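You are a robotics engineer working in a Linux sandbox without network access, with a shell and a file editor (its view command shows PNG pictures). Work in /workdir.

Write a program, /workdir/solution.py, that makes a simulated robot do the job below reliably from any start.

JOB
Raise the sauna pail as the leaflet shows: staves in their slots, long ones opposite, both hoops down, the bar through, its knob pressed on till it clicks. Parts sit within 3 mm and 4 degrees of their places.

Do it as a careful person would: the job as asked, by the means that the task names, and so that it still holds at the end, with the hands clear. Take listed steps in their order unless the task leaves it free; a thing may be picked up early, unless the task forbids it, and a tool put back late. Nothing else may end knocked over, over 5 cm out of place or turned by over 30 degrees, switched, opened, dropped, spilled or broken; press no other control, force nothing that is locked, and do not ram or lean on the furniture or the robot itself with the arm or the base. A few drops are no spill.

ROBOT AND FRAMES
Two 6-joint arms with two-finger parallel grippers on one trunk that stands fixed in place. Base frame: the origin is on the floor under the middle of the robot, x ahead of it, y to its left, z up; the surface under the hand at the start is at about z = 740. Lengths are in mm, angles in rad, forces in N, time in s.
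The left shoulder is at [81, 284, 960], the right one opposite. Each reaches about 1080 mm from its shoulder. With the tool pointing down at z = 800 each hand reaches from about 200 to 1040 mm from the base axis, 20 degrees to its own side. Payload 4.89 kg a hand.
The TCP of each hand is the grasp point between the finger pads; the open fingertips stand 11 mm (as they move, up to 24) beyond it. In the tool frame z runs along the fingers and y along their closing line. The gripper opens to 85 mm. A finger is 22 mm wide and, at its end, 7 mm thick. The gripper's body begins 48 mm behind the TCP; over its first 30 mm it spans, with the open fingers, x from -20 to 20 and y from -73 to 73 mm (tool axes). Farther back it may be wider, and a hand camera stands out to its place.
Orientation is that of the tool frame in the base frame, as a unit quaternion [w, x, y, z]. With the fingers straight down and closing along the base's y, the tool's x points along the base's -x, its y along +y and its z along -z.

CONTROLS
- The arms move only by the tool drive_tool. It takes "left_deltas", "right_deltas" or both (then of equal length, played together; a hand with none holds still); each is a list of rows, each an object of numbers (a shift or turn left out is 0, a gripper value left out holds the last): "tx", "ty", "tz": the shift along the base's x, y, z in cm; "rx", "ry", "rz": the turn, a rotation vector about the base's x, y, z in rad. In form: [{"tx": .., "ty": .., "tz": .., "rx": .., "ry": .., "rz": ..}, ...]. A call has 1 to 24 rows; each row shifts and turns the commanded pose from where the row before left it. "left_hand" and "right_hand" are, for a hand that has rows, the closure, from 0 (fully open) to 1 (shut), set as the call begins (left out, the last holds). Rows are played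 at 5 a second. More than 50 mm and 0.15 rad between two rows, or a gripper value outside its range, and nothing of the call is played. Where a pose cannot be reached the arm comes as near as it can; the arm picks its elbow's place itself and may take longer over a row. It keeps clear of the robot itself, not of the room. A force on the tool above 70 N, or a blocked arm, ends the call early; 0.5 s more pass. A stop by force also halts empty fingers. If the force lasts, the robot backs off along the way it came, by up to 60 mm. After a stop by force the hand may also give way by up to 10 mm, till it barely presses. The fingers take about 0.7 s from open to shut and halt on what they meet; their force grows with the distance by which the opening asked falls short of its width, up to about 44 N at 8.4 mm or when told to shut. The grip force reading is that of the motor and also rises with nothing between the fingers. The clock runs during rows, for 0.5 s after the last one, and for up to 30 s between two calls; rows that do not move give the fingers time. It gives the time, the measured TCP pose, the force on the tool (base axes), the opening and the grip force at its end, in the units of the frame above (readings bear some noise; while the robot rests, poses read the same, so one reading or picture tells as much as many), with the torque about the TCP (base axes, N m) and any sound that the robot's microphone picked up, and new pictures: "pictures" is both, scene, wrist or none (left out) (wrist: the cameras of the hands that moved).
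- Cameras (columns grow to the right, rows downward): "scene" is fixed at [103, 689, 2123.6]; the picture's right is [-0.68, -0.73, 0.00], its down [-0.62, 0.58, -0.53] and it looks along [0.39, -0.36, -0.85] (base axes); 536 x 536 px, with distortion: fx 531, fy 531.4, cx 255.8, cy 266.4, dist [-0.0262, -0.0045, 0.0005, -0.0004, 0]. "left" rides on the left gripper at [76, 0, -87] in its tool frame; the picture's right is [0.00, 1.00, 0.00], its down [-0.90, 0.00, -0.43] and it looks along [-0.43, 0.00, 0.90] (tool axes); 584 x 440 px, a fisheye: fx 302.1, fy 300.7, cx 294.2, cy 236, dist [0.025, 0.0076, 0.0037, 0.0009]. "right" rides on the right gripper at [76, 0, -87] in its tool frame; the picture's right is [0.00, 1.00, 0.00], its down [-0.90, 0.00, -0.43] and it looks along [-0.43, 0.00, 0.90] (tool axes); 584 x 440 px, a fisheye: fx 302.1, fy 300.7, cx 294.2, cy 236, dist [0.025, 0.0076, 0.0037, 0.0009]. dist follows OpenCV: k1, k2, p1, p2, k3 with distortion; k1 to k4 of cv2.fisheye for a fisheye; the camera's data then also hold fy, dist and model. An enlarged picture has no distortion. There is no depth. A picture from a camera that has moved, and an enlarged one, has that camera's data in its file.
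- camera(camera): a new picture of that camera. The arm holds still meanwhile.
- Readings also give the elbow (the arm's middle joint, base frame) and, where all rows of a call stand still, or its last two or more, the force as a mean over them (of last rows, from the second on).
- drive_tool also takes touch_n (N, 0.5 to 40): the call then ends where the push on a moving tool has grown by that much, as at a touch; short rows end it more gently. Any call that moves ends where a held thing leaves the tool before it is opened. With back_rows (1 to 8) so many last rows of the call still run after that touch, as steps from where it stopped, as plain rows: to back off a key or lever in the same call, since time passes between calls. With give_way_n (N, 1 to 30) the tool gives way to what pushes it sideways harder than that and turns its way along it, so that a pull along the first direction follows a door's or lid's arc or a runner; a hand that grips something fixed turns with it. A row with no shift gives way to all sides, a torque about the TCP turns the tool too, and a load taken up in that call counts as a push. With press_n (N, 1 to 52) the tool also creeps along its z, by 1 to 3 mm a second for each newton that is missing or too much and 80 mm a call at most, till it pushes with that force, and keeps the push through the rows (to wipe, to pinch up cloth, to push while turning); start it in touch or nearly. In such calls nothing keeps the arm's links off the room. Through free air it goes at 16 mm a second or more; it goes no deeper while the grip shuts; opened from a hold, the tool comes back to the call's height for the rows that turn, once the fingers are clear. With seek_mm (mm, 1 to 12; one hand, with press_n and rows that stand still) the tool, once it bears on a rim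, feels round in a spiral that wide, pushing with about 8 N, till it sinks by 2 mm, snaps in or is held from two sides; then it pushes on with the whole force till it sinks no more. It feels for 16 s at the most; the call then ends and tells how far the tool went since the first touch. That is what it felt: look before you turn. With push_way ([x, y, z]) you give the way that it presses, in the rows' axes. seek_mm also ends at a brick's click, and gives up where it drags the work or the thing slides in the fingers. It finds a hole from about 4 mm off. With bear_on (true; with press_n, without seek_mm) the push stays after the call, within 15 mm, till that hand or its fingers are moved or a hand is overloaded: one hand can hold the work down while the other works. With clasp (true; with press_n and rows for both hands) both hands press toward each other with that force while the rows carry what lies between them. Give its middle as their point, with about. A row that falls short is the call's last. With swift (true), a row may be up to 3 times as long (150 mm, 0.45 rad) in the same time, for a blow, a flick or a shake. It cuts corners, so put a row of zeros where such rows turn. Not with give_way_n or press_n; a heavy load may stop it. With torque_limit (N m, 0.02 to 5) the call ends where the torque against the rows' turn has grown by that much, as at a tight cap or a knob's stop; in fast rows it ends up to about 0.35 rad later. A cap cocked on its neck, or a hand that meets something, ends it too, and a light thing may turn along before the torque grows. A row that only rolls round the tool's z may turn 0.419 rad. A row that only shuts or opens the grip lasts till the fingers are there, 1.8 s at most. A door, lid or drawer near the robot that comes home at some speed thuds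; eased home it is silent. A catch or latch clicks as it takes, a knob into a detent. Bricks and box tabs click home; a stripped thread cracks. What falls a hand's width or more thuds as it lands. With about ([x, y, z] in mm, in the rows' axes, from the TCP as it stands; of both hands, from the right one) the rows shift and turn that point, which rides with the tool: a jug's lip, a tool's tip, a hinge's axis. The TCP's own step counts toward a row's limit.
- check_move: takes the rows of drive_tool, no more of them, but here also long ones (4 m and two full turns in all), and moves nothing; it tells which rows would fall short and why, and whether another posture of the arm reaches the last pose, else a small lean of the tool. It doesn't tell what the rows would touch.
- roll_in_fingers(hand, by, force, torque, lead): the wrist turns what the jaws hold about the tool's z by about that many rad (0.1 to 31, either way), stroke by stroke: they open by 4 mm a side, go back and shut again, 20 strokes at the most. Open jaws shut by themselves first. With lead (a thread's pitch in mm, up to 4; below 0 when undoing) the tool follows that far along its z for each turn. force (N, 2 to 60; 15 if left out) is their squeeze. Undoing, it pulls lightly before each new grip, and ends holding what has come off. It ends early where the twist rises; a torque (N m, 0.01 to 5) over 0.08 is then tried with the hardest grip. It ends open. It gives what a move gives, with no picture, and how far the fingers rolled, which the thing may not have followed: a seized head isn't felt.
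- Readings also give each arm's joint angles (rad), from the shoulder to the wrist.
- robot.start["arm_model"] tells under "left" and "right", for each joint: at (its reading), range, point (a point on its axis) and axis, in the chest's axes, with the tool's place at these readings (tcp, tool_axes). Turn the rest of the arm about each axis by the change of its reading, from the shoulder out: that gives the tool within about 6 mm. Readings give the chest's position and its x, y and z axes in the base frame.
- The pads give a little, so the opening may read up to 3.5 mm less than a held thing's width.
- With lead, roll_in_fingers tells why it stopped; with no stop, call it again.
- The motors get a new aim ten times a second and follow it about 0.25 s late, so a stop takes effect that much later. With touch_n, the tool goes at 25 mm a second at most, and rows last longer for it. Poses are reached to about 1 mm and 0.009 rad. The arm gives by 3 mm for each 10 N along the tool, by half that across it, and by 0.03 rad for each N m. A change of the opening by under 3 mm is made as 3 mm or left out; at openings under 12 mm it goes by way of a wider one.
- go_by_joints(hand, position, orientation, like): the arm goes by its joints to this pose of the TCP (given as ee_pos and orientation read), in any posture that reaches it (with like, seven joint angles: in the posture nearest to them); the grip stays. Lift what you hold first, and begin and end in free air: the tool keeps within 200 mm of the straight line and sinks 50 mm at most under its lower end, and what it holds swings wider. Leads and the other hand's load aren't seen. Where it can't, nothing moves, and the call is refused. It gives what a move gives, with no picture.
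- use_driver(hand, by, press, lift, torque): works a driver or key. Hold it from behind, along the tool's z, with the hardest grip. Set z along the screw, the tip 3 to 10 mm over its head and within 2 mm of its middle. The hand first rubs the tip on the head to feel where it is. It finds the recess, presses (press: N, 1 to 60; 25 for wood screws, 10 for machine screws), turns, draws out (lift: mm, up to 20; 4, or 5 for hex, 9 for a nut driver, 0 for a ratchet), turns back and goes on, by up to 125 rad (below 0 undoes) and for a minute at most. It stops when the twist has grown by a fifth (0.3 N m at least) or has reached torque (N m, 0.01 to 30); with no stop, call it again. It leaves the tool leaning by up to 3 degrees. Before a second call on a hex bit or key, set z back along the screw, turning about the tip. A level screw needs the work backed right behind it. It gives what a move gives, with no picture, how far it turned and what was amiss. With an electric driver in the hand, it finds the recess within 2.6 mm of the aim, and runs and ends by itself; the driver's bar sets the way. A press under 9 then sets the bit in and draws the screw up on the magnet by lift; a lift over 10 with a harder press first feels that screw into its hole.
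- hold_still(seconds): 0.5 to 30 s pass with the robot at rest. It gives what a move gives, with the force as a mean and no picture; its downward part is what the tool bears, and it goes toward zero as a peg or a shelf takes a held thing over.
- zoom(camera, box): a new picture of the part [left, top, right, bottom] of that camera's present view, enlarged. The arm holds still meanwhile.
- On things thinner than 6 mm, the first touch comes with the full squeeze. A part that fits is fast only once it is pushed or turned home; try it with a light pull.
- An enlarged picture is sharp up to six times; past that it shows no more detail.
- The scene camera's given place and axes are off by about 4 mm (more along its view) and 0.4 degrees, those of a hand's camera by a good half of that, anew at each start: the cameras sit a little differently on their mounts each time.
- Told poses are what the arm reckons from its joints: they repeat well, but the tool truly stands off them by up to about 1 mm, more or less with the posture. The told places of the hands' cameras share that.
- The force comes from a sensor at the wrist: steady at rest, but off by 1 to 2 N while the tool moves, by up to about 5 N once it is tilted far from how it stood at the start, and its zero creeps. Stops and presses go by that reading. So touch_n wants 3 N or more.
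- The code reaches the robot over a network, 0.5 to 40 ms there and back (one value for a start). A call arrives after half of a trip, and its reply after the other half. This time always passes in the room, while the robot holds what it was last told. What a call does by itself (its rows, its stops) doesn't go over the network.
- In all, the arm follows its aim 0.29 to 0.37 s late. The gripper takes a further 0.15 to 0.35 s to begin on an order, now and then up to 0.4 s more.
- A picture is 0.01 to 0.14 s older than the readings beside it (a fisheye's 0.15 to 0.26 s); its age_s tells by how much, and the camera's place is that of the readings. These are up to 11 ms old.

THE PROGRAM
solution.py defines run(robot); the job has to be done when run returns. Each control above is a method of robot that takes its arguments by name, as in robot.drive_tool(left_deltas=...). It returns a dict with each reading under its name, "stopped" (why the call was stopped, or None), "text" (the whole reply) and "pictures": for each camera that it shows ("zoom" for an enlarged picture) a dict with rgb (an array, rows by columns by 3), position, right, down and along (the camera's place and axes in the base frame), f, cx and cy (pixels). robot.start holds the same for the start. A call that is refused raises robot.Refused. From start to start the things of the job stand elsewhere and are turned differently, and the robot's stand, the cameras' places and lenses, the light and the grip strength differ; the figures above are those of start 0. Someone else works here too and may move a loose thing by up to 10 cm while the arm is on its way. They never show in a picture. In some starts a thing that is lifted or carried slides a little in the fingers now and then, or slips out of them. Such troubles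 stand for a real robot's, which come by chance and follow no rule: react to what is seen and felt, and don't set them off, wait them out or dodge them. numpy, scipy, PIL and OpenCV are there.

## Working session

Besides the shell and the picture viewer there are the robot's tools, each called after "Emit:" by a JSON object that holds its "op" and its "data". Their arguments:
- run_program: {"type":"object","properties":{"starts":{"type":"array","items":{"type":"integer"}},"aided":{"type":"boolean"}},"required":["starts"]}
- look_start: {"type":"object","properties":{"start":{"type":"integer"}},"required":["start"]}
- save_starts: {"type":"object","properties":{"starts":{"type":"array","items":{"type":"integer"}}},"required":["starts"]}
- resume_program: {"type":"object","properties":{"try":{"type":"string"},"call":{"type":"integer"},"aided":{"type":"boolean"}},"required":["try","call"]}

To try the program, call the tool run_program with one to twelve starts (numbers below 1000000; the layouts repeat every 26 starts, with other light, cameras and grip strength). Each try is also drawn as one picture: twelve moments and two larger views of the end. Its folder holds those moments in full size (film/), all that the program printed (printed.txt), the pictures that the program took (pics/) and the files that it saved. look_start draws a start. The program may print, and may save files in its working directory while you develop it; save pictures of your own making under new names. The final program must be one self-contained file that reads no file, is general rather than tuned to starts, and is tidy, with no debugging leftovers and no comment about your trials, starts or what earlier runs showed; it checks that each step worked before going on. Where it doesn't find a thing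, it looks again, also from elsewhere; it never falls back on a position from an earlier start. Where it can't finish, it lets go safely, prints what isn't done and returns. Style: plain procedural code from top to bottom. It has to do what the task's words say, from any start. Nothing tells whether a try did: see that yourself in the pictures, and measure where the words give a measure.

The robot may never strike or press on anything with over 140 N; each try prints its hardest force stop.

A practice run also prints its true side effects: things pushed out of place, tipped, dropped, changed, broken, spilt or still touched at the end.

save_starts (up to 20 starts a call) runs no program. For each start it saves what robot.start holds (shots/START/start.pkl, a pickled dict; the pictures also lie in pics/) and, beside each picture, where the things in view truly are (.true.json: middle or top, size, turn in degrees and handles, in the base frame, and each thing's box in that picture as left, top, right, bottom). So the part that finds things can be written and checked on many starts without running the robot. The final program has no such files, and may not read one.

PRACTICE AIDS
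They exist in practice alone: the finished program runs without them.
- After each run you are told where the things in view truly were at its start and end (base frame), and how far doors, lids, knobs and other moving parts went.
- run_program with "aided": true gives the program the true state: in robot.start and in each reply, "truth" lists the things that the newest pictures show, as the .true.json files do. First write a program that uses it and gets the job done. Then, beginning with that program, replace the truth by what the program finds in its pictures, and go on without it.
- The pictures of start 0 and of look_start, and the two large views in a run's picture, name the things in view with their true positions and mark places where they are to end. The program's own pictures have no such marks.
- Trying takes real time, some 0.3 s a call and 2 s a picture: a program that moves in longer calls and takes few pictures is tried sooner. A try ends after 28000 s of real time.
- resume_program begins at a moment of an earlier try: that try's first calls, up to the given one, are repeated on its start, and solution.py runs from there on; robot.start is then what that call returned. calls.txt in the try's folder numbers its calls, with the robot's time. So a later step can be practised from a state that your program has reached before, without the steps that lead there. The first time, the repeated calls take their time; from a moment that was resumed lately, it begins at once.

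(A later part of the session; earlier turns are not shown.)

View /workdir/runs/027_start76/film.png

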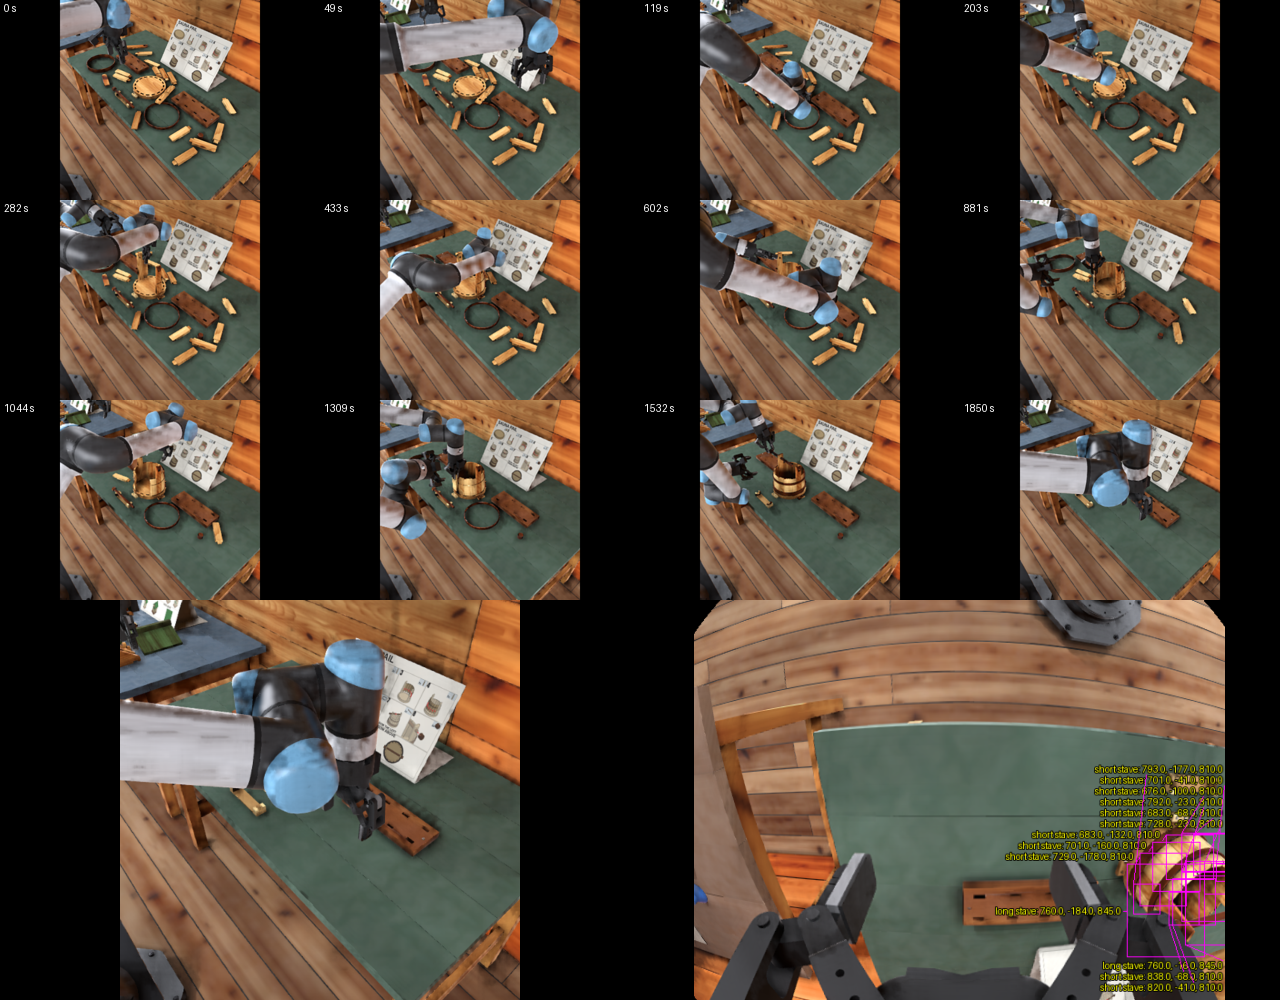

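```bash
cd /workdir && cut -c1-230 runs/027_start76/log.txt | tail -n +71 | grep -v trim | head -90; ls runs/027_start76/pics | tail -12; ls runs/027_start76/pics | wc -l; cat dev/p10_run.py
```

```text
[1476.1|1438|  47] thing bar 0.76 (array([585.51,  -0.01, 760.86]), array([ 0., -1.,  0.])) [0.76 0.75 0.72 0.4 ] 65
[1476.1|1438|  47] pick left bar [585.6  -85.   761.06] 1.1 (array([ 0.  , -0.26, -0.97]), array([-0.  ,  0.97, -0.26])) 46.0
[1483.8|1445|  47]    check view 68 0.6 [ 0.42 -1.03  0.28]
[1489.7|1449|  47]    shut 26.0 [-0.5 -1.2  0.5]
[1492.1|1452|  47] bring bar left 0.7 [757.37   5.77 937.52] [ 0.19 -0.26 -0.95] [ 0.31  0.68  1.28  2.23  1.38 -1.26]
[1499.3|1463|  48] held left left views 69 bar 0.66 [-0.89 -0.61  0.64] [ 0.62 -0.02 -0.  ] w 26.0 [0.69]
[1500.3|1464|  48]       guide 96.5 [ 1.89 -0.46 11.84  1.77 -0.15 11.84] [-0.1 -1.   0.5]
[1501.5|1465|  48]       guide 96.5 [ 0.    0.58 -0.06 -0.12  0.9  -0.06] [-0.2 -1.   0.2]
[1502.4|1466|  48]       guide 96.5 [ 0.    0.58  0.14 -0.12  0.9   0.14] [-0.4 -0.5  0.1]
[1503.2|1467|  48]       guide 96.5 [ 0.01 -0.45 -0.75  0.05 -1.71 -0.75] [-0.4 -0.4  0. ]
[1509.5|1477|  48]    tip views 71 0.69 [ 4.27 14.23 -0.97] moved in hand [ 0.37  0.15  0.5   2.06  0.17 -1.02]
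[1509.5|1477|  48]    ear 0 0.85 [-0.39 -0.26 -0.15]
[1509.5|1477|  48]       guide 96.5 [ 0.85 -2.2   0.18 -0.8  -4.7   0.15] [-0.3 -0.9 -0.3]
[1510.6|1479|  48]       guide 96.5 [0.3  0.59 0.01 1.01 1.23 0.01] [-0.4 -0.2 -0.6]
[1511.4|1480|  48]       guide 96.5 [ 0.37  0.41 -0.47  0.81  1.07 -0.47] [-0.6 -0.4 -0.6]
[1512.3|1481|  48]       guide 96.5 [ 0.5   0.28 -0.49  1.21  0.93 -0.49] [-0.4 -0.4 -0.5]
[1517.3|1489|  48]    tip views 73 0.68 [ 1.05 14.02 -1.08] moved in hand [ 0.17 -0.09  0.09 -0.16 -0.09 -0.06]
[1517.3|1489|  48]    ear 0 0.85 [-0.43 -0.21 -0.07]
[1517.3|1489|  48]       guide 96.5 [ 0.06 -1.14  0.01 -1.01 -1.51  0.01] [-0.6 -0.5  0.1]
[1518.4|1490|  48]       guide 96.5 [-0.14  0.51  0.07 -0.01  1.49  0.06] [-0.9 -0.8 -0.1]
[1519.2|1491|  48]       guide 96.5 [-0.15  0.24  0.01 -0.12 -0.41  0.01] [-0.4 -0.9 -0.4]
[1521.5|1500|  48]       push 38.0 [-0.7 -0.9  0.3]
[1525.7|1509|  49]    tip views 75 0.69 [  0.33 -24.07  -0.03] moved in hand [ 0.2   0.21 -0.45  0.15  0.22  0.46]
[1525.7|1509|  49]    ear 0 0.84 [-0.71 -0.42  0.68]
[1525.7|1509|  49]       guide 13.43306267019318 [-0.68 -0.23 45.    0.26 -0.84 45.  ] [-0.9 -0.8  0.2]
[1528.6|1515|  49]       guide 13.43306267019318 [ 0.08  0.67 -0.12 -0.24  1.72 -0.13] [-0.9  0.2 -0.2]
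[1529.4|1519|  49]       guide 13.43306267019318 [ 0.05  0.3   0.12  0.73 -0.3   0.12] [-1.2 -0.1 -0.6]
[1529.4|1519|  49]       guide -31.56693732980682 [ 0.22  0.16 45.12  0.89 -0.44 45.12] [-1.2 -0.1 -0.6]
[1532.0|1530|  49]       guide -31.56693732980682 [ 0.36 -0.14  0.63 -0.07 -0.72  0.62] [-0.1 -0.9  0.8]
[1532.0|1530|  49]       guide -68.5 [ 0.27 -0.25 37.56 -0.16 -0.84 37.56] [-0.1 -0.9  0.8]
[1534.3|1539|  49]       guide -68.5 [ 0.01 -0.08 -0.24 -0.83  1.18 -0.25] [-0.8 -0.5 -0.2]
[1535.1|1540|  49]       guide -68.5 [ 0.1  -0.11 -0.12  0.44 -0.44 -0.12] [-0.5 -0.1  0.2]
[1539.8|1554|  49]    tip views 77 0.76 [ 0.59 13.5   1.67] moved in hand [ 0.23 -0.29 -0.37 -0.12 -0.28  1.64]
[1539.8|1554|  49]    ear 1 0.82 [-0.47  0.41  0.81]
[1539.8|1554|  49]       guide -68.5 [-0.23  0.24 -0.5   0.95 -1.   -0.51] [-1.  -0.6 -0.4]
[1540.8|1557|  49]       guide -68.5 [-0.24  0.38 -0.43  0.78  0.71 -0.43] [-0.5 -1.2 -0.4]
[1541.7|1560|  49]       guide -68.5 [ 0.19 -0.22  0.58  0.17  0.14  0.58] [-0.9 -1.  -0.1]
[1543.7|1568|  49]       push 32.1 [-0.3 -0.6  0.7]
[1548.1|1586|  49]    tip views 79 0.73 [ -0.6  -17.88   0.4 ] moved in hand [ 0.13  0.04 -0.21  0.04  0.04 -0.6 ]
[1548.1|1586|  49]    ear 1 0.82 [-0.45  0.23  0.29]
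[1551.0|1589|  49] === bar calls 995
[1567.5|1606|  51]    bar views 81 0.66 head [  0.81  89.2  152.58] tip [ -0.22 -98.79 153.43]
[1567.5|1606|  51]    ear 1 0.82 [-0.6   0.27  0.21]
[1567.5|1606|  51] === knob calls 1004
[1575.8|1614|  51] thing knob 0.95 (array([ 722.84, -535.2 ,  740.84]), array([-0., -0.,  1.])) [0.95 0.95 0.78 0.66] 84
[1575.8|1615|  52] pick right knob [ 722.84 -535.23  750.84] 1.6 (array([ 0.  ,  0.71, -0.71]), array([0.  , 0.71, 0.71])) 48.0
[1580.5|1619|  52]    check view 87 0.96 [0.52 0.05 0.05]
[1586.5|1624|  52]    shut 25.6 [-0.6 -0.8  2.2]
[1588.9|1627|  52] bring knob right 1.1 [ 760.64 -212.69  933.1 ] [-0.01  0.71 -0.71] [-0.14  0.62  1.45  1.92  0.8  -1.78]
[1595.5|1638|  52] held right right views 88 knob 0.88 [ 0.55 -0.22  0.01] [-1.01 -0.06  0.  ] w 25.6 [0.91 0.77]
[1603.1|1651|  53]    bar views 90 0.73 head [  0.82  89.5  153.23] tip [  0.44 -98.49 152.08]
[1603.1|1651|  53]    ear 1 0.75 [ 1.07 -0.46 -0.1 ]
[1613.2|1664|  53]    fingers left [-0.61  0.13 -0.13] [-0.1  0.1  0.4]
[1620.0|1679|  53]    started [0. 0.] [  0.29  -0.02 -10.21] [-0.7 -0.9  1.5] [-0.8 -0.8  1.2]
[1628.9|1710|  54]    fingers right [-0.05 -0.91  0.47] [-0.3 -3.8 -0.1]
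[1628.9|1710|  54]    press -0.9 [0. 0. 0.] [-0.3 -3.8 -0.1] left [0. 0. 0.] [-1.5  2.8  0.1]
[1629.8|1715|  54]    press -1.1 [0.2 0.8 0.1] [-0.3 -6.2 -0.1] left [0.4 1.  0. ] [-1.4  4.5  0.4]
[1630.6|1719|  54]    press -0.9 [0.7 1.2 0. ] [-0.7 -9.6  2.5] left [0.6 1.2 0. ] [-1.3  7.9  0.9]
[1631.4|1723|  54]    press -0.5 [0.2 2.1 0.1] [ -0.2 -12.7   2.7] left [0.4 1.7 0.1] [-1.2 11.1  0.6]
[1632.3|1728|  54]    press -0.4 [0.4 2.  0.1] [ -0.1 -16.3   2.8] left [0.1 1.5 0.1] [-0.9 15.1  1.1]
[1633.1|1732|  54]    press -0.2 [0.4 2.3 0.1] [ -0.4 -19.3   2.9] left [0.7 1.6 0.1] [-1.5 17.6  1. ]
[1634.0|1736|  54]    TEXT ['heard: snap'] {}
[1634.0|1736|  54]    press 0.9 [0.2 3.  0.6] [ -0.7 -21.3   3.9] left [0.3 1.2 0.1] [-1.2 20.2  1.1]
[1637.0|1746|  54] === knob calls 1054
[1651.6|1759|  54]    bar views 93 0.68 head [  0.49  89.78 152.67] tip [  0.78 -98.22 153.49]
[1651.6|1759|  54]    knob 0.67 [  0.67  -0.34 178.16]
[1651.6|1759|  54] === pail calls 1063
[1668.9|1774|  55] hoop wide views 96 [(0.62, 0), (0.59, -1), (0.28, 17), (0.24, 51), (0.31, 70), (0.31, 76), (0.28, 98), (0.29, 123), (0.3, 126), (0.27, 147), (0.28, 177)] [-0.01 -0.01  1.    0.47  0.44  0.05]
[1668.9|1775|  55] hoop narrow views 96 [(0.61, 73), (0.61, 73), (0.37, 83), (0.24, 102), (0.27, 115), (0.29, 122), (0.28, 130), (0.26, 136), (0.25, 148), (0.26, 160), (0.28, 179)] [ 0.01 -0.01  1.    0.02  1.15 72.51]
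[1681.1|1785|  56]    bar views 100 0.69 head [  0.74  90.06 152.39] tip [  0.92 -97.93 153.24]
[1681.1|1785|  56]    knob 0.75 [  0.58  -0.45 178.61]
[1681.1|1785|  56]    ear 0 0.73 [ 0.62 -5.46  0.27]
[1681.1|1785|  56]    ear 1 0.81 [ 0.09  0.13 -0.07]
[1690.9|1793|  56]    upright 0 10.4 [-0.7 -0.4  0.6] [ 0.22  0.73 -0.92]
[1693.6|1796|  56] === pail calls 1089
[1710.6|1810|  57] hoop wide views 103 [(0.58, 0), (0.58, 0), (0.28, 15), (0.19, 44), (0.31, 67), (0.33, 76), (0.3, 92), (0.31, 122), (0.29, 129), (0.26, 147), (0.24, 162)] [ 0.01 -0.01  1.   -0.04  0.65  0.05]
[1710.6|1811|  57] hoop narrow views 103 [(0.65, 73), (0.65, 73), (0.36, 84), (0.22, 102), (0.27, 115), (0.29, 121), (0.3, 130), (0.26, 136), (0.26, 148), (0.27, 159), (0.27, 178)] [ 0.01  0.    1.    0.13  0.32 72.79]
[1722.8|1821|  58]    bar views 107 0.65 head [  0.34  92.17 152.51] tip [  0.78 -95.83 153.52]
[1722.8|1821|  58]    knob 0.7 [  0.72  -0.11 178.54]
[1722.8|1821|  58]    ear 0 0.74 [ 0.44 -0.48  0.84]
[1722.8|1821|  58]    ear 1 0.71 [-0.17  2.34  0.16]
[1730.9|1828|  58]    upright 1 10.4 [-0.7  0.4  0.9] [ 0.36 -0.2  -0.03]
[1733.6|1831|  58] === pail calls 1113
[1745.1|1842|  58] hoop wide views 110 [(0.62, 0), (0.58, 0), (0.29, 18), (0.18, 47), (0.3, 67), (0.32, 76), (0.21, 93), (0.3, 123), (0.31, 129), (0.3, 144), (0.24, 168)] [-0.01 -0.    1.    0.87  0.03 -0.1 ]
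[1745.1|1842|  59] hoop narrow views 110 [(0.6, 73), (0.6, 73), (0.35, 84), (0.23, 102), (0.28, 114), (0.29, 121), (0.29, 130), (0.27, 136), (0.25, 148), (0.28, 166), (0.27, 172)] [ 0.01  0.01  1.    0.2  -0.82 72.55]
[1757.3|1854|  59]    bar views 114 0.65 head [  0.62  90.69 152.25] tip [  1.09 -97.31 153.22]
[1757.3|1854|  59]    knob 0.72 [  0.71  -0.41 178.5 ]
[1757.3|1854|  59]    ear 0 0.74 [ 0.53 -1.36  0.73]
[1757.3|1854|  59]    ear 1 0.74 [-0.11  1.59 -2.29]
[1767.5|1862|  60]    upright 1 10.4 [-0.2  0.1  0.9] [ 0.26 -0.2  -0.63]
987_zoom.json
987_zoom.png
990_zoom.json
990_zoom.png
993_zoom.json
993_zoom.png
995_zoom.json
995_zoom.png
997_zoom.json
997_zoom.png
999_zoom.json
999_zoom.png
262


# ---------------------------------------------------------------- the job
STEPS = {"wide": fit_hoop, "narrow": fit_hoop, "bar": thread_bar, "knob": press_knob, "pail": true_up}


def finish_pail(robot):
    """Makes the moves of the first step that isn't done, and recovers from trouble, till all are done."""
    troubles = {name: 0 for name in STEPS}
    for _ in range(80):
        name = next((name for name in STEPS if name not in world["fitted"]), None)
        if name is None:
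            return
        trace("===", name, "calls", world["calls"])  #DEV
        snapshot()  #DEV
        world["troubles"] = troubles[name]
        try:
            if world["base in doubt"] and not any(arms[hand]["engaged"] for hand in HANDS):
                look_at_base(robot)
            STEPS[name](robot, name)
        except Trouble as trouble:
            trace("TROUBLE", trouble)  #DEV
            world["troubles"] = troubles[name] = troubles[name] + 1
            if troubles[name] > 8:
                raise
            recover(robot)
        if name in world["fitted"]:
            world.update({"bumps": [], "doubts": [], "base in doubt": name == "narrow"})
    raise Trouble("the %s didn't come to sit in its place" % NAMES[name])


def withdraw(robot):
    """Empties the hands and takes them clear of the work."""
    if holder() and has_stave_by_end(holder()):
        with contextlib.suppress(Trouble, robot.Refused):
            hand_over(robot, holder(), None)
    for hand in HANDS:
        if holds(hand):
            set_down(robot, hand)
        forget_load(hand)
    if "base" in world:
        travel(robot, {hand: rest_pose(hand) for hand in HANDS}, {hand: OPEN for hand in HANDS})


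def run(robot):
    try:
        get_ready(robot)
        raise_staves(robot)
        finish_pail(robot)
        print("The pail is raised.")
    except (Trouble, robot.Refused) as trouble:
        missing = ["%d staves" % (SLOTS - len(world["placed"]))] * (len(world["placed"]) < SLOTS)
        missing += [NAMES[name] for name in STEPS if name not in world["fitted"]]
        print("Stopped, as %s. Not done: %s." % (trouble, ", ".join(missing)))
    withdraw(robot)
    trace("END", world["calls"])  #DEV
```

```bash
cd /workdir && cat dev/p9_rest.py
```

```text
# ---------------------------------------------------------------- fetching hoops, bar and knob
BAR_HOME = pose_of([0, UPPER_RADIUS, HOLE_HEIGHT], axes_from(-EY, EX))


def thing_way(name, hand):
    """Poses of a thing at the pail: where it starts on its way in, and how far the hand takes it."""
    base = world["bases"][hand]
    if name in HOOP_SIZES:
        return [base @ shift(z=TOP["long"] + 25), base @ shift(z=TOP["short"] + 13 - HOOP_SIZES[name][2])]
    if name == "bar":
        return [base @ BAR_HOME @ shift(z=-BAR_LENGTH - 20), base @ BAR_HOME]
    return [base @ BAR_HOME @ shift(z=BAR_LENGTH + 110), base @ BAR_HOME @ shift(z=2 * UPPER_RADIUS)]


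def thing_grasps(name):
    """Tool poses, in a thing's frame and short of their roll round its axis, with their costs and the width."""
    if name in HOOP_SIZES:
        inner, outer, height = HOOP_SIZES[name]
        return tool_on([(inner + outer) / 2, 0, height], -EZ, np.array([EX, -EX]), 4.5, 11), np.zeros(2), 4.5
    width, way = (2 * HEAD_RADIUS, 1) if name == "bar" else (2 * KNOB_RADIUS, -1)
    pitch, side = grid(np.radians([0, 15, 30, 45, 60] + [75, 90] * (name == "knob")), [1, -1])
    along = np.cos(pitch)[:, None] * EX + np.sin(pitch)[:, None] * way * EZ
    depth = 7 - 4 * pitch
    back = 1.5 + 11 * np.cos(pitch) + depth * np.sin(pitch)
    T = tool_on(-way * back[:, None] * EZ, along, side[:, None] * EY, width, depth)
    cost = ((pitch - (0.26 if name == "bar" else 0.8)) / 0.4) ** 2 + 2 * (way * T[:, 2, 0] > 0)
    if name == "knob":
        T, cost = np.concatenate([T, turned(np.pi * EX, middle_of(name)) @ T[2:]]), np.append(cost, cost[2:])
    return T, cost, width


def rolled(grasps):
    """The grasps in all their rolls round the z axis; the roll is the first index."""
    return np.array([turned(k * np.pi / 16 * EZ) @ grasps for k in range(32)])


def fitting_grasp(name, hand, grasp, width):
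    """Cost and roll of a grasp with which the hand can best take the thing on its way at the pail."""
    grasps, boxes = rolled(grasp), scene_boxes(name)
    start, end = (S @ grasps for S in thing_way(name, hand))
    good = reaches(hand, end, start, spare=0.5) & (hand in FITTERS[name]) & (SIDE[hand] * end[:, 1, 2] < 0.2)
    good[good] = hand_gap(end[good], width + 14, boxes) > -1
    good[good] = links_gap(hand, end[good], boxes) > 10
    cost = 0.3 * strain(hand, end) + 2 * (1 + end[:, 2, 2])
    cost = np.where(good, cost + (6 - hand_gap(end, width + 40, boxes, 6.0)) / 8, np.inf)
    return cost.min(), grasps[cost.argmin()]


def plan_thing(name, S, detour=np.inf):
    """The best way to take a thing at the pose S; detour is the cost of a grasp with which it can't be fitted."""
    grasps, costs, width = thing_grasps(name)
    best, T = {"cost": np.inf}, (S @ rolled(grasps)).reshape(-1, 4, 4)
    for hand in HANDS:
        cost = np.tile(costs + [min(detour, fitting_grasp(name, hand, grasp, width)[0]) for grasp in grasps], 32)
        cost = np.where(T[:, 2, 2] < -0.45, cost + 30 * T[:, 2, 1] ** 2 + jitter(len(T)), np.inf)
        for spare in (22, 11):
            total, _, k = best_grasp(T, cost + 3 * (spare < 15), width + spare, width, {hand: 0},
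                                     scene_boxes(name), thing_boxes(name, S), 0.5)
            if total < best["cost"]:
                best = {"cost": total, "hand": hand, "tool": T[k], "opening": width + spare, "width": width}
                best["info"] = (T[k][:3, 2], T[k][:3, 0])  #DEV
    return best


def look_round(robot, name, centre, radius):
    """Looks for a thing within the radius round centre, and enters it where it is found."""
    views = look_at(robot, "left" if centre[1] > 0 else "right", centre, radius, max(200, 1.9 * radius))
    last = [world["things"].pop(name)] if name in world["things"] else []
    fits = [find_thing(name, views, last + level_guesses(name, views, centre, radius))]
    if fits[0][0] < 0.6 and name != "knob":
        fits.append(find_thing(name, views, fallen_guesses(name, views, centre, radius)))
    grade, T = max(fits, key=lambda fit: fit[0])
    if grade > 0.52:
        world["things"][name] = T


def look_for_thing(robot, name):
    """Finds a thing where it was last, else round there, else anywhere on the bench; the last look is a close one."""
    things, radius = world["things"], 55.0 if name == "knob" else 125.0
    for _ in range(7):
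        if name in things:
            centre = apply(things[name], middle_of(name))
            look_round(robot, name, centre, radius)
            if name in things and length(apply(things[name], middle_of(name)) - centre) < 30:
                world["doubts"] = []
                return things[name]
            world["doubts"].append(centre)
        elif world["doubts"]:
            look_round(robot, name, np.append(world["doubts"].pop()[:2], TABLE + 40), radius + 120)
        else:
            take_stock(robot, 2 + world["surveys"] % 2)
            world["doubts"].append(world["base"][:3, 3])
    raise Trouble("the %s wasn't found" % NAMES[name])


def bring(robot, name):
    """Takes a thing to the pail and looks how it sits in the hand. Gives the hand and its pose in the thing's frame.

    A thing that can't be fitted as it was taken is laid down where it can be taken anew.
    """
    for _ in range(4):
        if holder() is None:
            S = look_for_thing(robot, name)
            pick_up(robot, name, S, plan_thing(name, S, np.inf if name in HOOP_SIZES else 15))
            del world["things"][name]
        hand = holder()
        held, other = arms[hand]["held"], OTHER[hand]
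        cost, grasp = fitting_grasp(name, hand, invert(held["grip"]), held["width"])
        if not np.isfinite(cost):
            places = [world["taken at"]] if name in HOOP_SIZES else list(itertools.islice(parking_poses(hand), 40))
            good = (T for T in places if plan_thing(name, T @ held["grip"])["cost"] < 10)
            park(robot, hand, next(itertools.chain(good, places), None))
            continue
        hold(hand, name, invert(grasp), held["width"])
        way = thing_way(name, hand)
        facing = EY if name == "knob" else EX
        watching = watching_pose(other, apply(way[0], middle_of(name)), facing, [S @ grasp for S in way])
        trace("bring", name, hand, round(cost, 1), (way[1] @ grasp)[:3, 3], (way[1] @ grasp)[:3, 2], inverse(hand, way[1] @ grasp)[0])  #DEV
        move(robot, {hand: way[0] @ grasp, other: watching}, {other: OPEN}, still=2)
        locate_held(robot, hand, hand)
        if (arms[hand]["held"]["grip"][:3, 2] @ grasp[2, :3]) > 0.9:
            return hand, invert(arms[hand]["held"]["grip"])
    raise Trouble("the %s couldn't be taken the right way" % NAMES[name])


def let_go(robot, hand):
    width = arms[hand]["held"]["width"]
    forget_load(hand)
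    set_width(robot, hand, width + 14)


def set_down(robot, hand):
    """Lowers what the hand holds till it rests on something, and lets go of it."""
    if not arms[hand]["engaged"]:
        T = next(parking_poses(hand), None) if arms[hand]["held"]["kind"] in STAVES else world["taken at"]
        if T is not None and travel(robot, {hand: shift(z=70) @ T}):
            go(robot, hand, shift(z=15) @ T)
        reach_down(robot, hand, shift(z=TABLE - arms[hand]["aim"][2, 3]) @ arms[hand]["aim"])
    let_go(robot, hand)
    back_off(robot, hand)


# ---------------------------------------------------------------- the hoops
def lower_hoop(robot, name):
    """Lowers a hoop round the staves as far as the fingers can go, and lets it slide from there."""
    hand, grasp = bring(robot, name)
    high, _ = thing_way(name, hand)
    tips = apply(grasp, fingertip(arms[hand]["width"]) * EZ)[2]
    go(robot, hand, high @ grasp)
    trimmed = np.eye(4)
    for height in (TOP["long"] + 5, TOP["long"] - 20, TOP["short"] + 10, TOP["short"] + 2 - tips):
        T = world["bases"][hand] @ shift(z=height) @ grasp
        left = reach_down(robot, hand, trimmed @ T, 4.0)
        trace("   down", height, left, (invert(world["bases"][hand]) @ held_pose(hand))[:3, 3], arms[hand]["force"], arms[hand]["moment"], world["calls"])  #DEV
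        if left > 3:
            break
        if height > TOP["short"]:
            trimmed = trim(robot, hand, T, invert(grasp)[:3, 3], trimmed)
    require_hold(hand)
    if height - 3 + left > TOP["long"] - 15:
        go(robot, hand, high @ grasp, step=10.0)
        raise Trouble("the %s didn't pass the long staves" % NAMES[name])
    let_go(robot, hand)
    go(robot, hand, shift(z=90) @ arms[hand]["aim"])


def spot_hoop(name, views):
    """Grade and pose, in the pail's frame, of the hoop as it hangs round the staves."""
    _, outer, height = HOOP_SIZES[name]
    z, tilt, way = grid(np.arange(HOOP_SEATS[name], TOP["long"], 3), 0.044 * np.arange(8), np.arange(20) * np.pi / 10)
    poses, ring, fits = pose_of(z[:, None] * EZ, rotation(tilt[:, None] * heading(way))), circle(outer)[::3], []
    fronts = [ring[(unit(camera_pose(view)[:3, 3] - ring) * unit(ring)).sum(1) > 0.3] for view in views]

    def band(feature, T, level):
        return np.mean([sample(feature(view["rgb"]), project(view, apply(T, front + level * EZ))).mean(-1)
                        for view, front in zip(views, fronts)], 0)

    darkness = sum(weight * band(lambda rgb: np.log(rgb[..., 1] + np.float32(15)), poses, level)
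                   for level, weight in ((0.2 * height, -1), (0.8 * height, -1), (-4, 1), (height + 7, 1)))
    starts = [poses[k[darkness[k].argmax()]] for k in np.array_split(np.arange(len(z)), 10)]
    for start in [shift(z=HOOP_SEATS[name])] + starts:
        T, grade = fit_model(MODELS[name], start, views, (5, 4, 2.5, 1.5, 1.0), 0,
                             (3, 3, 3, 0.05, 0.05, 0.001), [(WALL, np.eye(4))])
        fits.append((grade * (0.55 + 0.5 * band(dark_wood, T, height / 2)), T))
    trace("hoop", name, "views", views[0].get("n"), [(round(float(g), 2), round(float(T[2, 3]))) for g, T in fits], max(fits, key=lambda f: f[0])[1][:3, 2:].T.ravel())  #DEV
    return max(fits, key=lambda fit: fit[0])


def press_hoop(robot, name, T):
    """Presses with shut fingers on the high side of a hoop that has stuck at the pose T in the pail's frame."""
    inner, _, height = HOOP_SIZES[name]
    angle, tilt = grid(np.arange(32) * np.pi / 16, np.radians([10, 18, 28]))
    out = heading(angle)
    corners = apply(T, (inner + 0.4) * out + height * EZ)
    along = -np.cos(tilt)[:, None] * EZ - np.sin(tilt)[:, None] * out
    tools = tool_on(corners, along, np.cross(out, EZ), 0, 0) @ shift(x=11)
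    stroke = np.minimum(corners[:, 2] - height - HOOP_SEATS[name], 25) + 5
    best, boxes = (np.inf, None, None), scene_boxes(name)
    for hand in HANDS:
        way = [world["bases"][hand] @ pose_of(far * out + np.reshape(up, (-1, 1)) * EZ) @ tools
               for far, up in ((30, 90), (15, 12), (0, 8), (0, -stroke))]
        good = reaches(hand, *way)
        for poses in way:
            good[good] = hand_gap(poses[good], 0, boxes) > -1
        cost = 4 * tilt - corners[:, 2] + 0.5 * strain(hand, way[2])
        cost = np.where(good, cost + 2 * np.cos(angle - world["pressed at"]), np.inf)
        if cost.min() < best[0]:
            best, k = (cost.min(), hand, [poses[cost.argmin()] for poses in way]), cost.argmin()
    _, hand, way = best
    if hand is None:
        raise Trouble("the %s can't be reached where it sticks" % NAMES[name])
    world["pressed at"] = angle[k]
    move(robot, {hand: way[0]}, {hand: 0})
    go(robot, hand, way[1])
    reach_down(robot, hand, way[2])
    trimmed = trim(robot, hand, way[2], fingertip(0) * EZ)
    reach_down(robot, hand, trimmed @ way[3], 18.0)
    trace("   pressed", hand, np.degrees([angle[k], tilt[k]]), "stroke", stroke[k], arms[hand]["force"])  #DEV
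    go(robot, hand, way[1], way[0], step=15.0)


def view_hoops(robot):
    points = np.vstack([around(z * EZ, 108) for z in (-8, TOP["long"])])
    eyes = [(hand, (x, y * SIDE[hand], 150)) for x, y in ((-220, 130), (60, 250)) for hand in HANDS]
    return view_pail(robot, points, eyes)


def hoop_is_down(name, T):
    return T[2, 3] < HOOP_SEATS[name] + 2 and length(T[:2, 2]) < 0.06


def fit_hoop(robot, name):
    """One move towards having the hoop down on its seat."""
    if holder() or world["at pail"] != name:
        world["at pail"] = name
        lower_hoop(robot, name)
    grade, T = spot_hoop(name, view_hoops(robot))
    if grade < 0.45 or length(apply(T, middle_of(name))[:2]) > 9:
        world["at pail"] = None
    elif hoop_is_down(name, T):
        world["things"][name] = world["base"] @ T
        world["fitted"].append(name)
    else:
        press_hoop(robot, name, T)


# ---------------------------------------------------------------- the bar
HOLE = np.array([-1.5, 0, HOLE_HEIGHT])
HOLES = np.array([apply(slot_frame(slot), HOLE) for slot in LONG_SLOTS])
EARS = [(STAVES["long"], slot_frame(slot)) for slot in LONG_SLOTS]


def spot_hole(views, k, bar):
    """The middle of the left or the right long stave's hole, in the pail's frame."""
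    fits = [fit_model(EAR, EARS[k][1] @ turned(lean * EY), views, (3, 1.8, 1.0), 0, (0.3, 0.3, 0.7, 0.01, 0.02, 0.015),
                      [(MODELS["bar"], bar)]) for lean in 0.022 * np.arange(-3, 5)]
    T, grade = max(fits, key=lambda fit: fit[1])
    trace("   ear", k, round(grade, 2), apply(T, HOLE) - HOLES[k])  #DEV
    if grade < 0.4:
        raise Trouble("a long stave wasn't seen clearly")
    return apply(T, HOLE)


def view_bar(robot):
    """Views of the bar's place, by the left hand alone while the right one holds something."""
    points = np.stack(grid([-25, 25], [-120, 135], [HOLE_HEIGHT - 35, TOP["long"] + 8]), -1)
    hand = "left" if arms["right"]["held"] else "right"
    eyes = [(hand, (-30, 90 * SIDE[hand], 240)), ("left", (-220, 70, 70)), (hand, (-220, -70, 70))]
    return view_pail(robot, points, eyes)


def spot_bar(views, guesses):
    """Grade and pose, in the pail's frame, of the bar as it lies in the holes."""
    spread = (6, 6, 6, 0.05, 0.05, 0.001)
    fits = [fit_model(MODELS["bar"], T, views, (6, 3, 1.8, 1.0), -0.7, spread, EARS) for T in guesses]
    bar, grade = max(fits, key=lambda fit: fit[1])
    trace("   bar views", views[0].get("n"), round(grade, 2), "head", bar[:3, 3], "tip", apply(bar, BAR_LENGTH * EZ))  #DEV
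    return grade, bar


def sight_tip(robot, k):
    """Looks closely at a hole and the held bar's tip. Gives the hole in the pail's frame and from the tip."""
    base, eyes = world["bases"]["left"], [("right", (-210, -17, 60)), ("right", (-25, -17, 215))]
    world["from above"] = not world["from above"]
    points = HOLES[k] + np.stack(grid([-25, 25], [-40, 75], [-28, 33]), -1)
    views = view_pail(robot, points, eyes[::-1] if world["from above"] else eyes)
    require_hold("left")
    guess, spread = invert(base) @ held_pose("left"), (1.5, 1.5, 2, 0.03, 0.03, 0.001)
    fits = [fit_model(TIP, guess @ turned(sag * guess[0, :3]), views, (4, 2.5, 1.5, 1.0), -0.7, spread, EARS)
            for sag in 0.025 * np.arange(-3, 6)]
    bar, grade = max(fits, key=lambda fit: fit[1])
    trace("   tip views", views[0]["n"], round(grade, 2), apply(bar, BAR_LENGTH * EZ) - HOLES[k], "moved in hand", (apply(bar, [[0, 0, 0], [0, 0, BAR_LENGTH]]) - apply(guess, [[0, 0, 0], [0, 0, BAR_LENGTH]])).ravel())  #DEV
    if grade < 0.45:
        raise Trouble("the bar wasn't seen clearly")
    hold("left", "bar", invert(arms["left"]["pose"]) @ base @ bar, arms["left"]["held"]["width"])
    hole = spot_hole(views, k, bar)
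    return hole, hole - apply(bar, BAR_LENGTH * EZ)


def guide_bar(robot, holes, tip_y):
    """Brings the held bar, by the readings, in line with the holes and its tip to this y of the pail's frame."""
    base, way = world["bases"]["left"], unit(holes[1] - holes[0])
    head = holes[0] + way * ((tip_y - holes[0, 1]) / way[1] - BAR_LENGTH)
    for gain in (1.0, 0.7, 0.6, 0.5):
        bar = invert(base) @ held_pose("left")
        change = invert(bar) @ pose_of(head, axes_from(way, bar[:3, 1]))
        ends = np.array([[0, 0, 0], [0, 0, BAR_LENGTH]])
        misses = apply(change, ends) - ends
        trace("      guide", tip_y, misses.ravel(), arms["left"]["force"])  #DEV
        if length(misses[:, :2]).max() < 0.8 and abs(misses[0, 2]) < 2:
            return
        change = pose_of(gain * change[:3, 3], rotation(gain * turn_between(np.eye(4), change)))
        if reach_down(robot, "left", base @ bar @ change @ invert(base @ bar) @ arms["left"]["aim"], 6.0) > 4:
            raise Trouble("the bar met something")
        require_hold("left")


def push_bar(robot, tip_y):
    """Moves the held bar along its length till its tip is at this y of the pail's frame."""
    way = apply(invert(world["bases"]["left"]) @ held_pose("left"), BAR_LENGTH * EZ)[1] - tip_y
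    reach_down(robot, "left", pose_of(way * held_pose("left")[:3, 2]) @ arms["left"]["aim"], 4.0)
    trace("      push", round(way, 1), arms["left"]["force"])  #DEV
    require_hold("left")


def pass_hole(robot, k, holes):
    """Gets the bar's tip through the first or the second hole, whose place in holes is brought up to date."""
    before = HOLES[k, 1] + 14
    for aside in 1.8 * np.array([(0, 0, 0), (0, 0, 0), (0, 0, 1), (0, 0, -1), (1, 0, 0), (-1, 0, 0)]):
        guide_bar(robot, holes, before)
        for _ in range(3):
            holes[k], off = sight_tip(robot, k)
            if k == 1:
                bar = invert(world["bases"]["left"]) @ held_pose("left")
                holes[0] = apply(bar, apply(invert(bar), HOLES[0]) * EZ)
            guide_bar(robot, holes + np.outer(np.arange(2) >= k, aside), before)
            if length(off[::2]) < 3:
                break
        push_bar(robot, max(HOLES[k, 1] - 24, UPPER_RADIUS - BAR_LENGTH))
        _, off = sight_tip(robot, k)
        if off[1] > 0 and length(off[::2]) < 4:
            return
        push_bar(robot, before)
    raise Trouble("the bar didn't find its hole")


def bar_is_through(robot):
    """Looks whether the bar lies through both holes, and enters it where it lies in the first."""
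    views = view_bar(robot)
    grade, bar = spot_bar(views, [turned(sag * EX, HOLES[0]) @ BAR_HOME @ shift(z=-out)
                                  for sag in (0, 0.12, 0.24, -0.2) for out in range(0, 130, 10)])
    if grade < 0.5 or length(apply(invert(bar), HOLES[0])[:2]) > 6:
        world["things"].pop("bar", None)
        return False
    world["bar"], world["things"]["bar"] = bar, world["bases"]["left"] @ bar
    off = spot_hole(views, 1, bar) - apply(bar, BAR_LENGTH * EZ)
    return off[1] > 0 and length(off[::2]) < 4.5


def thread_bar(robot, name):
    """One move towards having the bar through both long staves, with its head at the left one."""
    holes = HOLES.copy()
    if world["at pail"] != name:
        _, grasp = bring(robot, name)
        go(robot, "left", thing_way(name, "left")[0] @ grasp)
        world["at pail"] = name
    elif not arms["left"]["held"]:
        if bar_is_through(robot):
            world["fitted"].append(name)
            return
        if name not in world["things"]:
            world["at pail"] = None
            raise Trouble("the bar isn't in the pail")
        take(robot, name, world["things"][name], plan_thing(name, world["things"][name]))
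        require_hold("left")
    world["things"].pop(name, None)
    arms["left"]["engaged"] = True
    for k in (0, 1):
        tip_y = apply(invert(world["bases"]["left"]) @ held_pose("left"), BAR_LENGTH * EZ)[1]
        if k == 1 or tip_y > HOLES[0, 1] - 12:
            for y in np.arange(tip_y - 45, HOLES[k, 1] + 30, -45):
                guide_bar(robot, holes, y)
            pass_hole(robot, k, holes)
    world["things"][name] = held_pose("left")
    let_go(robot, "left")
    back_off(robot, "left")


# ---------------------------------------------------------------- the knob
def clicked():
    return "snap" in world["heard"] or "click" in world["heard"]


def spot_knob(views):
    """The bar's pose in the pail's frame, and how far the knob is from home; None if it isn't on the bar."""
    grade, bar = spot_bar(views, [BAR_HOME @ shift(z=z) for z in (-12, -6, 0, 6)])
    if grade < 0.4:
        raise Trouble("the bar wasn't seen in its place")
    fits = [fit_model(MODELS["knob"], bar @ shift(z=2 * UPPER_RADIUS + out), views, (3, 1.8, 1.0), -0.7,
                      (1, 1, 3, 0.03, 0.03, 0.001), EARS) for out in (0, 4, 8)]
    knob, grade = max(fits, key=lambda fit: fit[1])
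    trace("   knob", round(grade, 2), (invert(bar) @ knob)[:3, 3])  #DEV
    return bar, (invert(bar) @ knob)[2, 3] - 2 * UPPER_RADIUS if grade > 0.5 else None


def stand_fingers(robot, hand, y, clear):
    """Stands the shut fingers on the bar's axis, coming from the hand's own side up to this y of the pail's frame."""
    side = SIDE[hand]
    T = world["bases"][hand] @ tool_on(np.array([0, y + 11 * side, HOLE_HEIGHT - 1.5]), -EZ, side * EX, 0, 7)[0]
    move(robot, {hand: shift(y=side * (clear + 12), z=55) @ T}, {hand: 0})
    go(robot, hand, shift(y=side * (clear + 12)) @ T, shift(y=side * clear) @ T)
    trimmed = trim(robot, hand, shift(y=side * clear) @ T, fingertip(0) * EZ, way=0 * EY)
    reach_down(robot, hand, trimmed @ T, 4.0)
    trace("   fingers", hand, arms[hand]["pose"][:3, 3] - T[:3, 3], arms[hand]["force"])  #DEV
    return T


def start_knob(robot, grasp):
    """Slides the held knob onto the bar's tip as far as it goes lightly, and lets go of it."""
    tip = apply(world["bar"], BAR_LENGTH * EZ) * [1, 0, 1] + (UPPER_RADIUS - BAR_LENGTH) * EY
    tip = world["bases"]["right"] @ pose_of(tip, BAR_HOME[:3, :3])
    move(robot, {"right": tip @ shift(z=35) @ grasp})
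    for aside in 2.0 * np.array([(0, 0), (1, 0), (-1, 0), (0, 1), (0, -1)]):
        reach_down(robot, "right", tip @ shift(*aside, 5) @ grasp, 3.0)
        trimmed = trim(robot, "right", tip @ shift(*aside, 5) @ grasp, invert(grasp)[:3, 3], way=EY)
        reach_down(robot, "right", trimmed @ tip @ shift(*aside, -11) @ grasp, 3.5)
        require_hold("right")
        at = (invert(tip) @ held_pose("right"))[:3, 3]
        trace("   started", aside, at, arms["right"]["force"], arms["left"]["force"])  #DEV
        if at[2] < -5.5 or clicked():
            world["at pail"] = "knob"
            world["things"]["knob"] = held_pose("right")
            let_go(robot, "right")
            back_off(robot, "right")
            return
    reach_down(robot, "right", tip @ shift(z=35) @ grasp, 3.0)
    raise Trouble("the knob didn't find the bar's tip")


def squeeze(robot, home):
    """Presses with the right hand, up to a little beyond its pose home, while the left holds its place against it."""
    rest, aims = ({hand: arms[hand][key] for hand in HANDS} for key in ("pose", "aim"))
    for _ in range(40):
        off = {hand: (arms[hand]["pose"] - rest[hand])[:3, 3] for hand in HANDS}
        force = max(arms["left"]["force"][1], -arms["right"]["force"][1])
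        beyond = (arms["right"]["pose"] - home)[1, 3] - off["left"][1]
        trace("   press", round(beyond, 1), off["right"], arms["right"]["force"], "left", off["left"], arms["left"]["force"])  #DEV
        if clicked() or force > 55 or beyond > 3 + 0.15 * force:
            break
        steps = {"left": -off["left"] * [0.5, 0.9, 0.5], "right": -off["right"] * [0.5, 0, 0.5] + 1.6 * EY}
        if drive(robot, {hand: [pose_of(steps[hand]) @ arms[hand]["aim"]] for hand in HANDS})["stopped"]:
            break
    aims["right"] = shift(y=-3) @ aims["right"]
    ways = {hand: [pose_of(t * (aims[hand] - arms[hand]["aim"])[:3, 3]) @ arms[hand]["aim"]
                   for t in np.linspace(0.2, 1, 5)] for hand in HANDS}
    drive(robot, ways)


def press_knob(robot, name):
    """One move towards having the knob home: the left hand backs the bar's head while the right presses."""
    if world["at pail"] == name:
        world["bar"], out = spot_knob(view_bar(robot))
        if out is None:
            world["at pail"] = None
            world["things"].pop(name, None)
            raise Trouble("the knob isn't on the bar")
        if out < 4 and clicked() or out < 2.5 and world["presses"] > 1:
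            world["fitted"].append(name)
            return
    else:
        _, grasp = bring(robot, name)
        snapshot()  #DEV
        if not bar_is_through(robot):
            world["things"][name] = world["taken at"] @ arms["right"]["held"]["grip"]
            set_down(robot, "right")
            world["fitted"].remove("bar")
            world["at pail"] = "bar"
            raise Trouble("the bar has left its holes")
    world["heard"] = ""
    try:
        stand_fingers(robot, "left", UPPER_RADIUS + HEAD_LENGTH + 0.5, 16 + max(0, world["bar"][1, 3] - UPPER_RADIUS))
        arms["left"]["engaged"] = True
        if arms["right"]["held"]:
            start_knob(robot, grasp)
        if not clicked():
            squeeze(robot, stand_fingers(robot, "right", -UPPER_RADIUS - KNOB_LENGTH, 14))
            world["presses"] += 1
    finally:
        arms["left"]["engaged"] = False
        ways = {hand: [shift(y=SIDE[hand] * y, z=z) @ arms[hand]["aim"]
                       for y, z in ((8, 0), (20, 0), (20, 30), (20, 60))] for hand in HANDS}
        drive(robot, ways)


# ---------------------------------------------------------------- truing up
def set_upright(robot, k):
    """Takes the left or the right long stave by its top, which sets it upright between the pads."""
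    hand = HANDS[k]
    options = world["bases"][hand] @ EARS[k][1] @ tool_on([HOLE[0], 0, TOP["long"]], -EZ, np.array([EX, -EX]), 11, 10.5)
    costs = np.where(reaches(hand, options), joint_cost(inverse(hand, options), posture(hand)), np.inf)
    T = options[costs.argmin()]
    move(robot, {hand: shift(z=55) @ T}, {hand: 38})
    go(robot, hand, shift(z=18) @ T)
    trimmed = trim(robot, hand, shift(z=18) @ T, fingertip(11) * EZ, way=0 * EZ)
    if reach_down(robot, hand, trimmed @ T, 4.0) < 4:
        set_width(robot, hand, 0)
        trace("   upright", k, arms[hand]["width"], arms[hand]["force"], (arms[hand]["pose"] - T)[:3, 3])  #DEV
        set_width(robot, hand, 30)
    go(robot, hand, shift(z=60) @ arms[hand]["aim"], step=15.0)


def true_up(robot, name):
    """Looks whether hoops, long staves, bar and knob sit in their places, and sets right what doesn't."""
    views = view_hoops(robot)
    for hoop in HOOP_SIZES:
        grade, T = spot_hoop(hoop, views)
        if grade > 0.45 and not hoop_is_down(hoop, T):
            press_hoop(robot, hoop, T)
            return
    views = view_bar(robot)
    bar, out = spot_knob(views)
    if out is None:
        raise Trouble("the knob wasn't seen in its place")
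    leans = [length((spot_hole(views, k, bar) - HOLES[k])[:2]) for k in (0, 1)]
    if max(leans) < 2.4 and abs(bar[1, 3] - UPPER_RADIUS) < 2.2:
        world["fitted"].append(name)
        return
    for k in np.argsort(leans)[::-1]:
        if leans[k] > min(1.5, max(leans) - 0.1):
            set_upright(robot, k)
```

```bash
cd /workdir && cut -c1-200 runs/027_start76/log.txt | tail -n 26 | grep -v trim; ls runs/027_start76/pics/*png | sed 's/.*\///' | sort -n | tail -8; cat dev/mont.py; F=$(ls runs/027_start76/pics/*png | sed 's/.*\///' | sort -n | tail -7 | sed 's/^/runs\/027_start76\/pics\//'); python3 dev/mont.py tmp/a.png 4 0.7 $F
```

```text
[1767.5|1862|  60]    upright 1 10.4 [-0.2  0.1  0.9] [ 0.26 -0.2  -0.63]
[1770.2|1866|  60] === pail calls 1137
[1781.8|1878|  60] hoop wide views 117 [(0.61, 0), (0.59, -1), (0.29, 18), (0.21, 52), (0.33, 67), (0.33, 76), (0.27, 91), (0.3, 123), (0.3, 129), (0.26, 150), (0.25, 171)] [-0.01 -0.01  1.    0.6   0
[1781.8|1879|  61] hoop narrow views 117 [(0.63, 73), (0.63, 73), (0.36, 84), (0.22, 102), (0.24, 115), (0.29, 121), (0.31, 127), (0.27, 136), (0.35, 147), (0.28, 166), (0.26, 175)] [ 0.01 -0.    1.  
[1794.0|1890|  61]    bar views 121 0.67 head [  0.74  90.21 152.15] tip [  0.55 -97.78 153.2 ]
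[1794.0|1890|  61]    knob 0.71 [  0.8   -0.16 178.56]
[1794.0|1890|  61]    ear 0 0.76 [ 0.62 -0.01  0.16]
[1794.0|1890|  61]    ear 1 0.78 [-0.04  0.53 -0.2 ]
[1805.3|1903|  61]    upright 0 10.4 [-0.7 -0.3  0.2] [ 0.12  0.33 -0.22]
[1820.4|1919|  61]    upright 1 10.4 [-0.6  0.5  0.3] [ 0.26  0.2  -0.03]
[1823.5|1924|  61] === pail calls 1171
[1835.0|1935|  62] hoop wide views 124 [(0.61, 0), (0.58, 0), (0.3, 18), (0.2, 50), (0.29, 67), (0.28, 74), (0.28, 98), (0.29, 123), (0.3, 129), (0.29, 144), (0.24, 168)] [-0.01 -0.01  1.    0.8   0.2
[1835.0|1936|  63] hoop narrow views 124 [(0.62, 72), (0.61, 72), (0.35, 84), (0.21, 102), (0.27, 115), (0.31, 121), (0.29, 127), (0.26, 136), (0.33, 147), (0.26, 159), (0.28, 175)] [ 0.01  0.01  1.  
[1847.2|1946|  63]    bar views 128 0.64 head [  0.94  89.71 151.95] tip [ -0.08 -98.28 153.26]
[1847.2|1946|  63]    knob 0.75 [  0.53   0.23 178.47]
[1847.2|1946|  63]    ear 0 0.74 [0.54 0.03 0.12]
[1847.2|1946|  63]    ear 1 0.83 [-0.31 -0.19 -0.12]
[1850.0|1947|  63] END 1187
1215_zoom.png
1236_zoom.png
1238_zoom.png
1240_zoom.png
1242_zoom.png
1244_zoom.png
1246_zoom.png
1249_zoom.png
import sys, cv2, numpy as np
def mont(fs,out='/workdir/tmp/a.png',cols=2,scale=1.0):
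    ims=[cv2.imread(f) if isinstance(f,str) else f for f in fs]
    h=max(i.shape[0] for i in ims); w=max(i.shape[1] for i in ims)
    rows=(len(ims)+cols-1)//cols
    M=np.zeros((rows*h,cols*w,3),np.uint8)
    for k,i in enumerate(ims):
        M[k//cols*h:k//cols*h+i.shape[0],k%cols*w:k%cols*w+i.shape[1]]=i
    if scale!=1: M=cv2.resize(M,None,fx=scale,fy=scale,interpolation=cv2.INTER_AREA if scale<1 else cv2.INTER_CUBIC)
    cv2.imwrite(out,M)
if __name__=='__main__':
    mont(sys.argv[4:],sys.argv[1],int(sys.argv[2]),float(sys.argv[3]))
```

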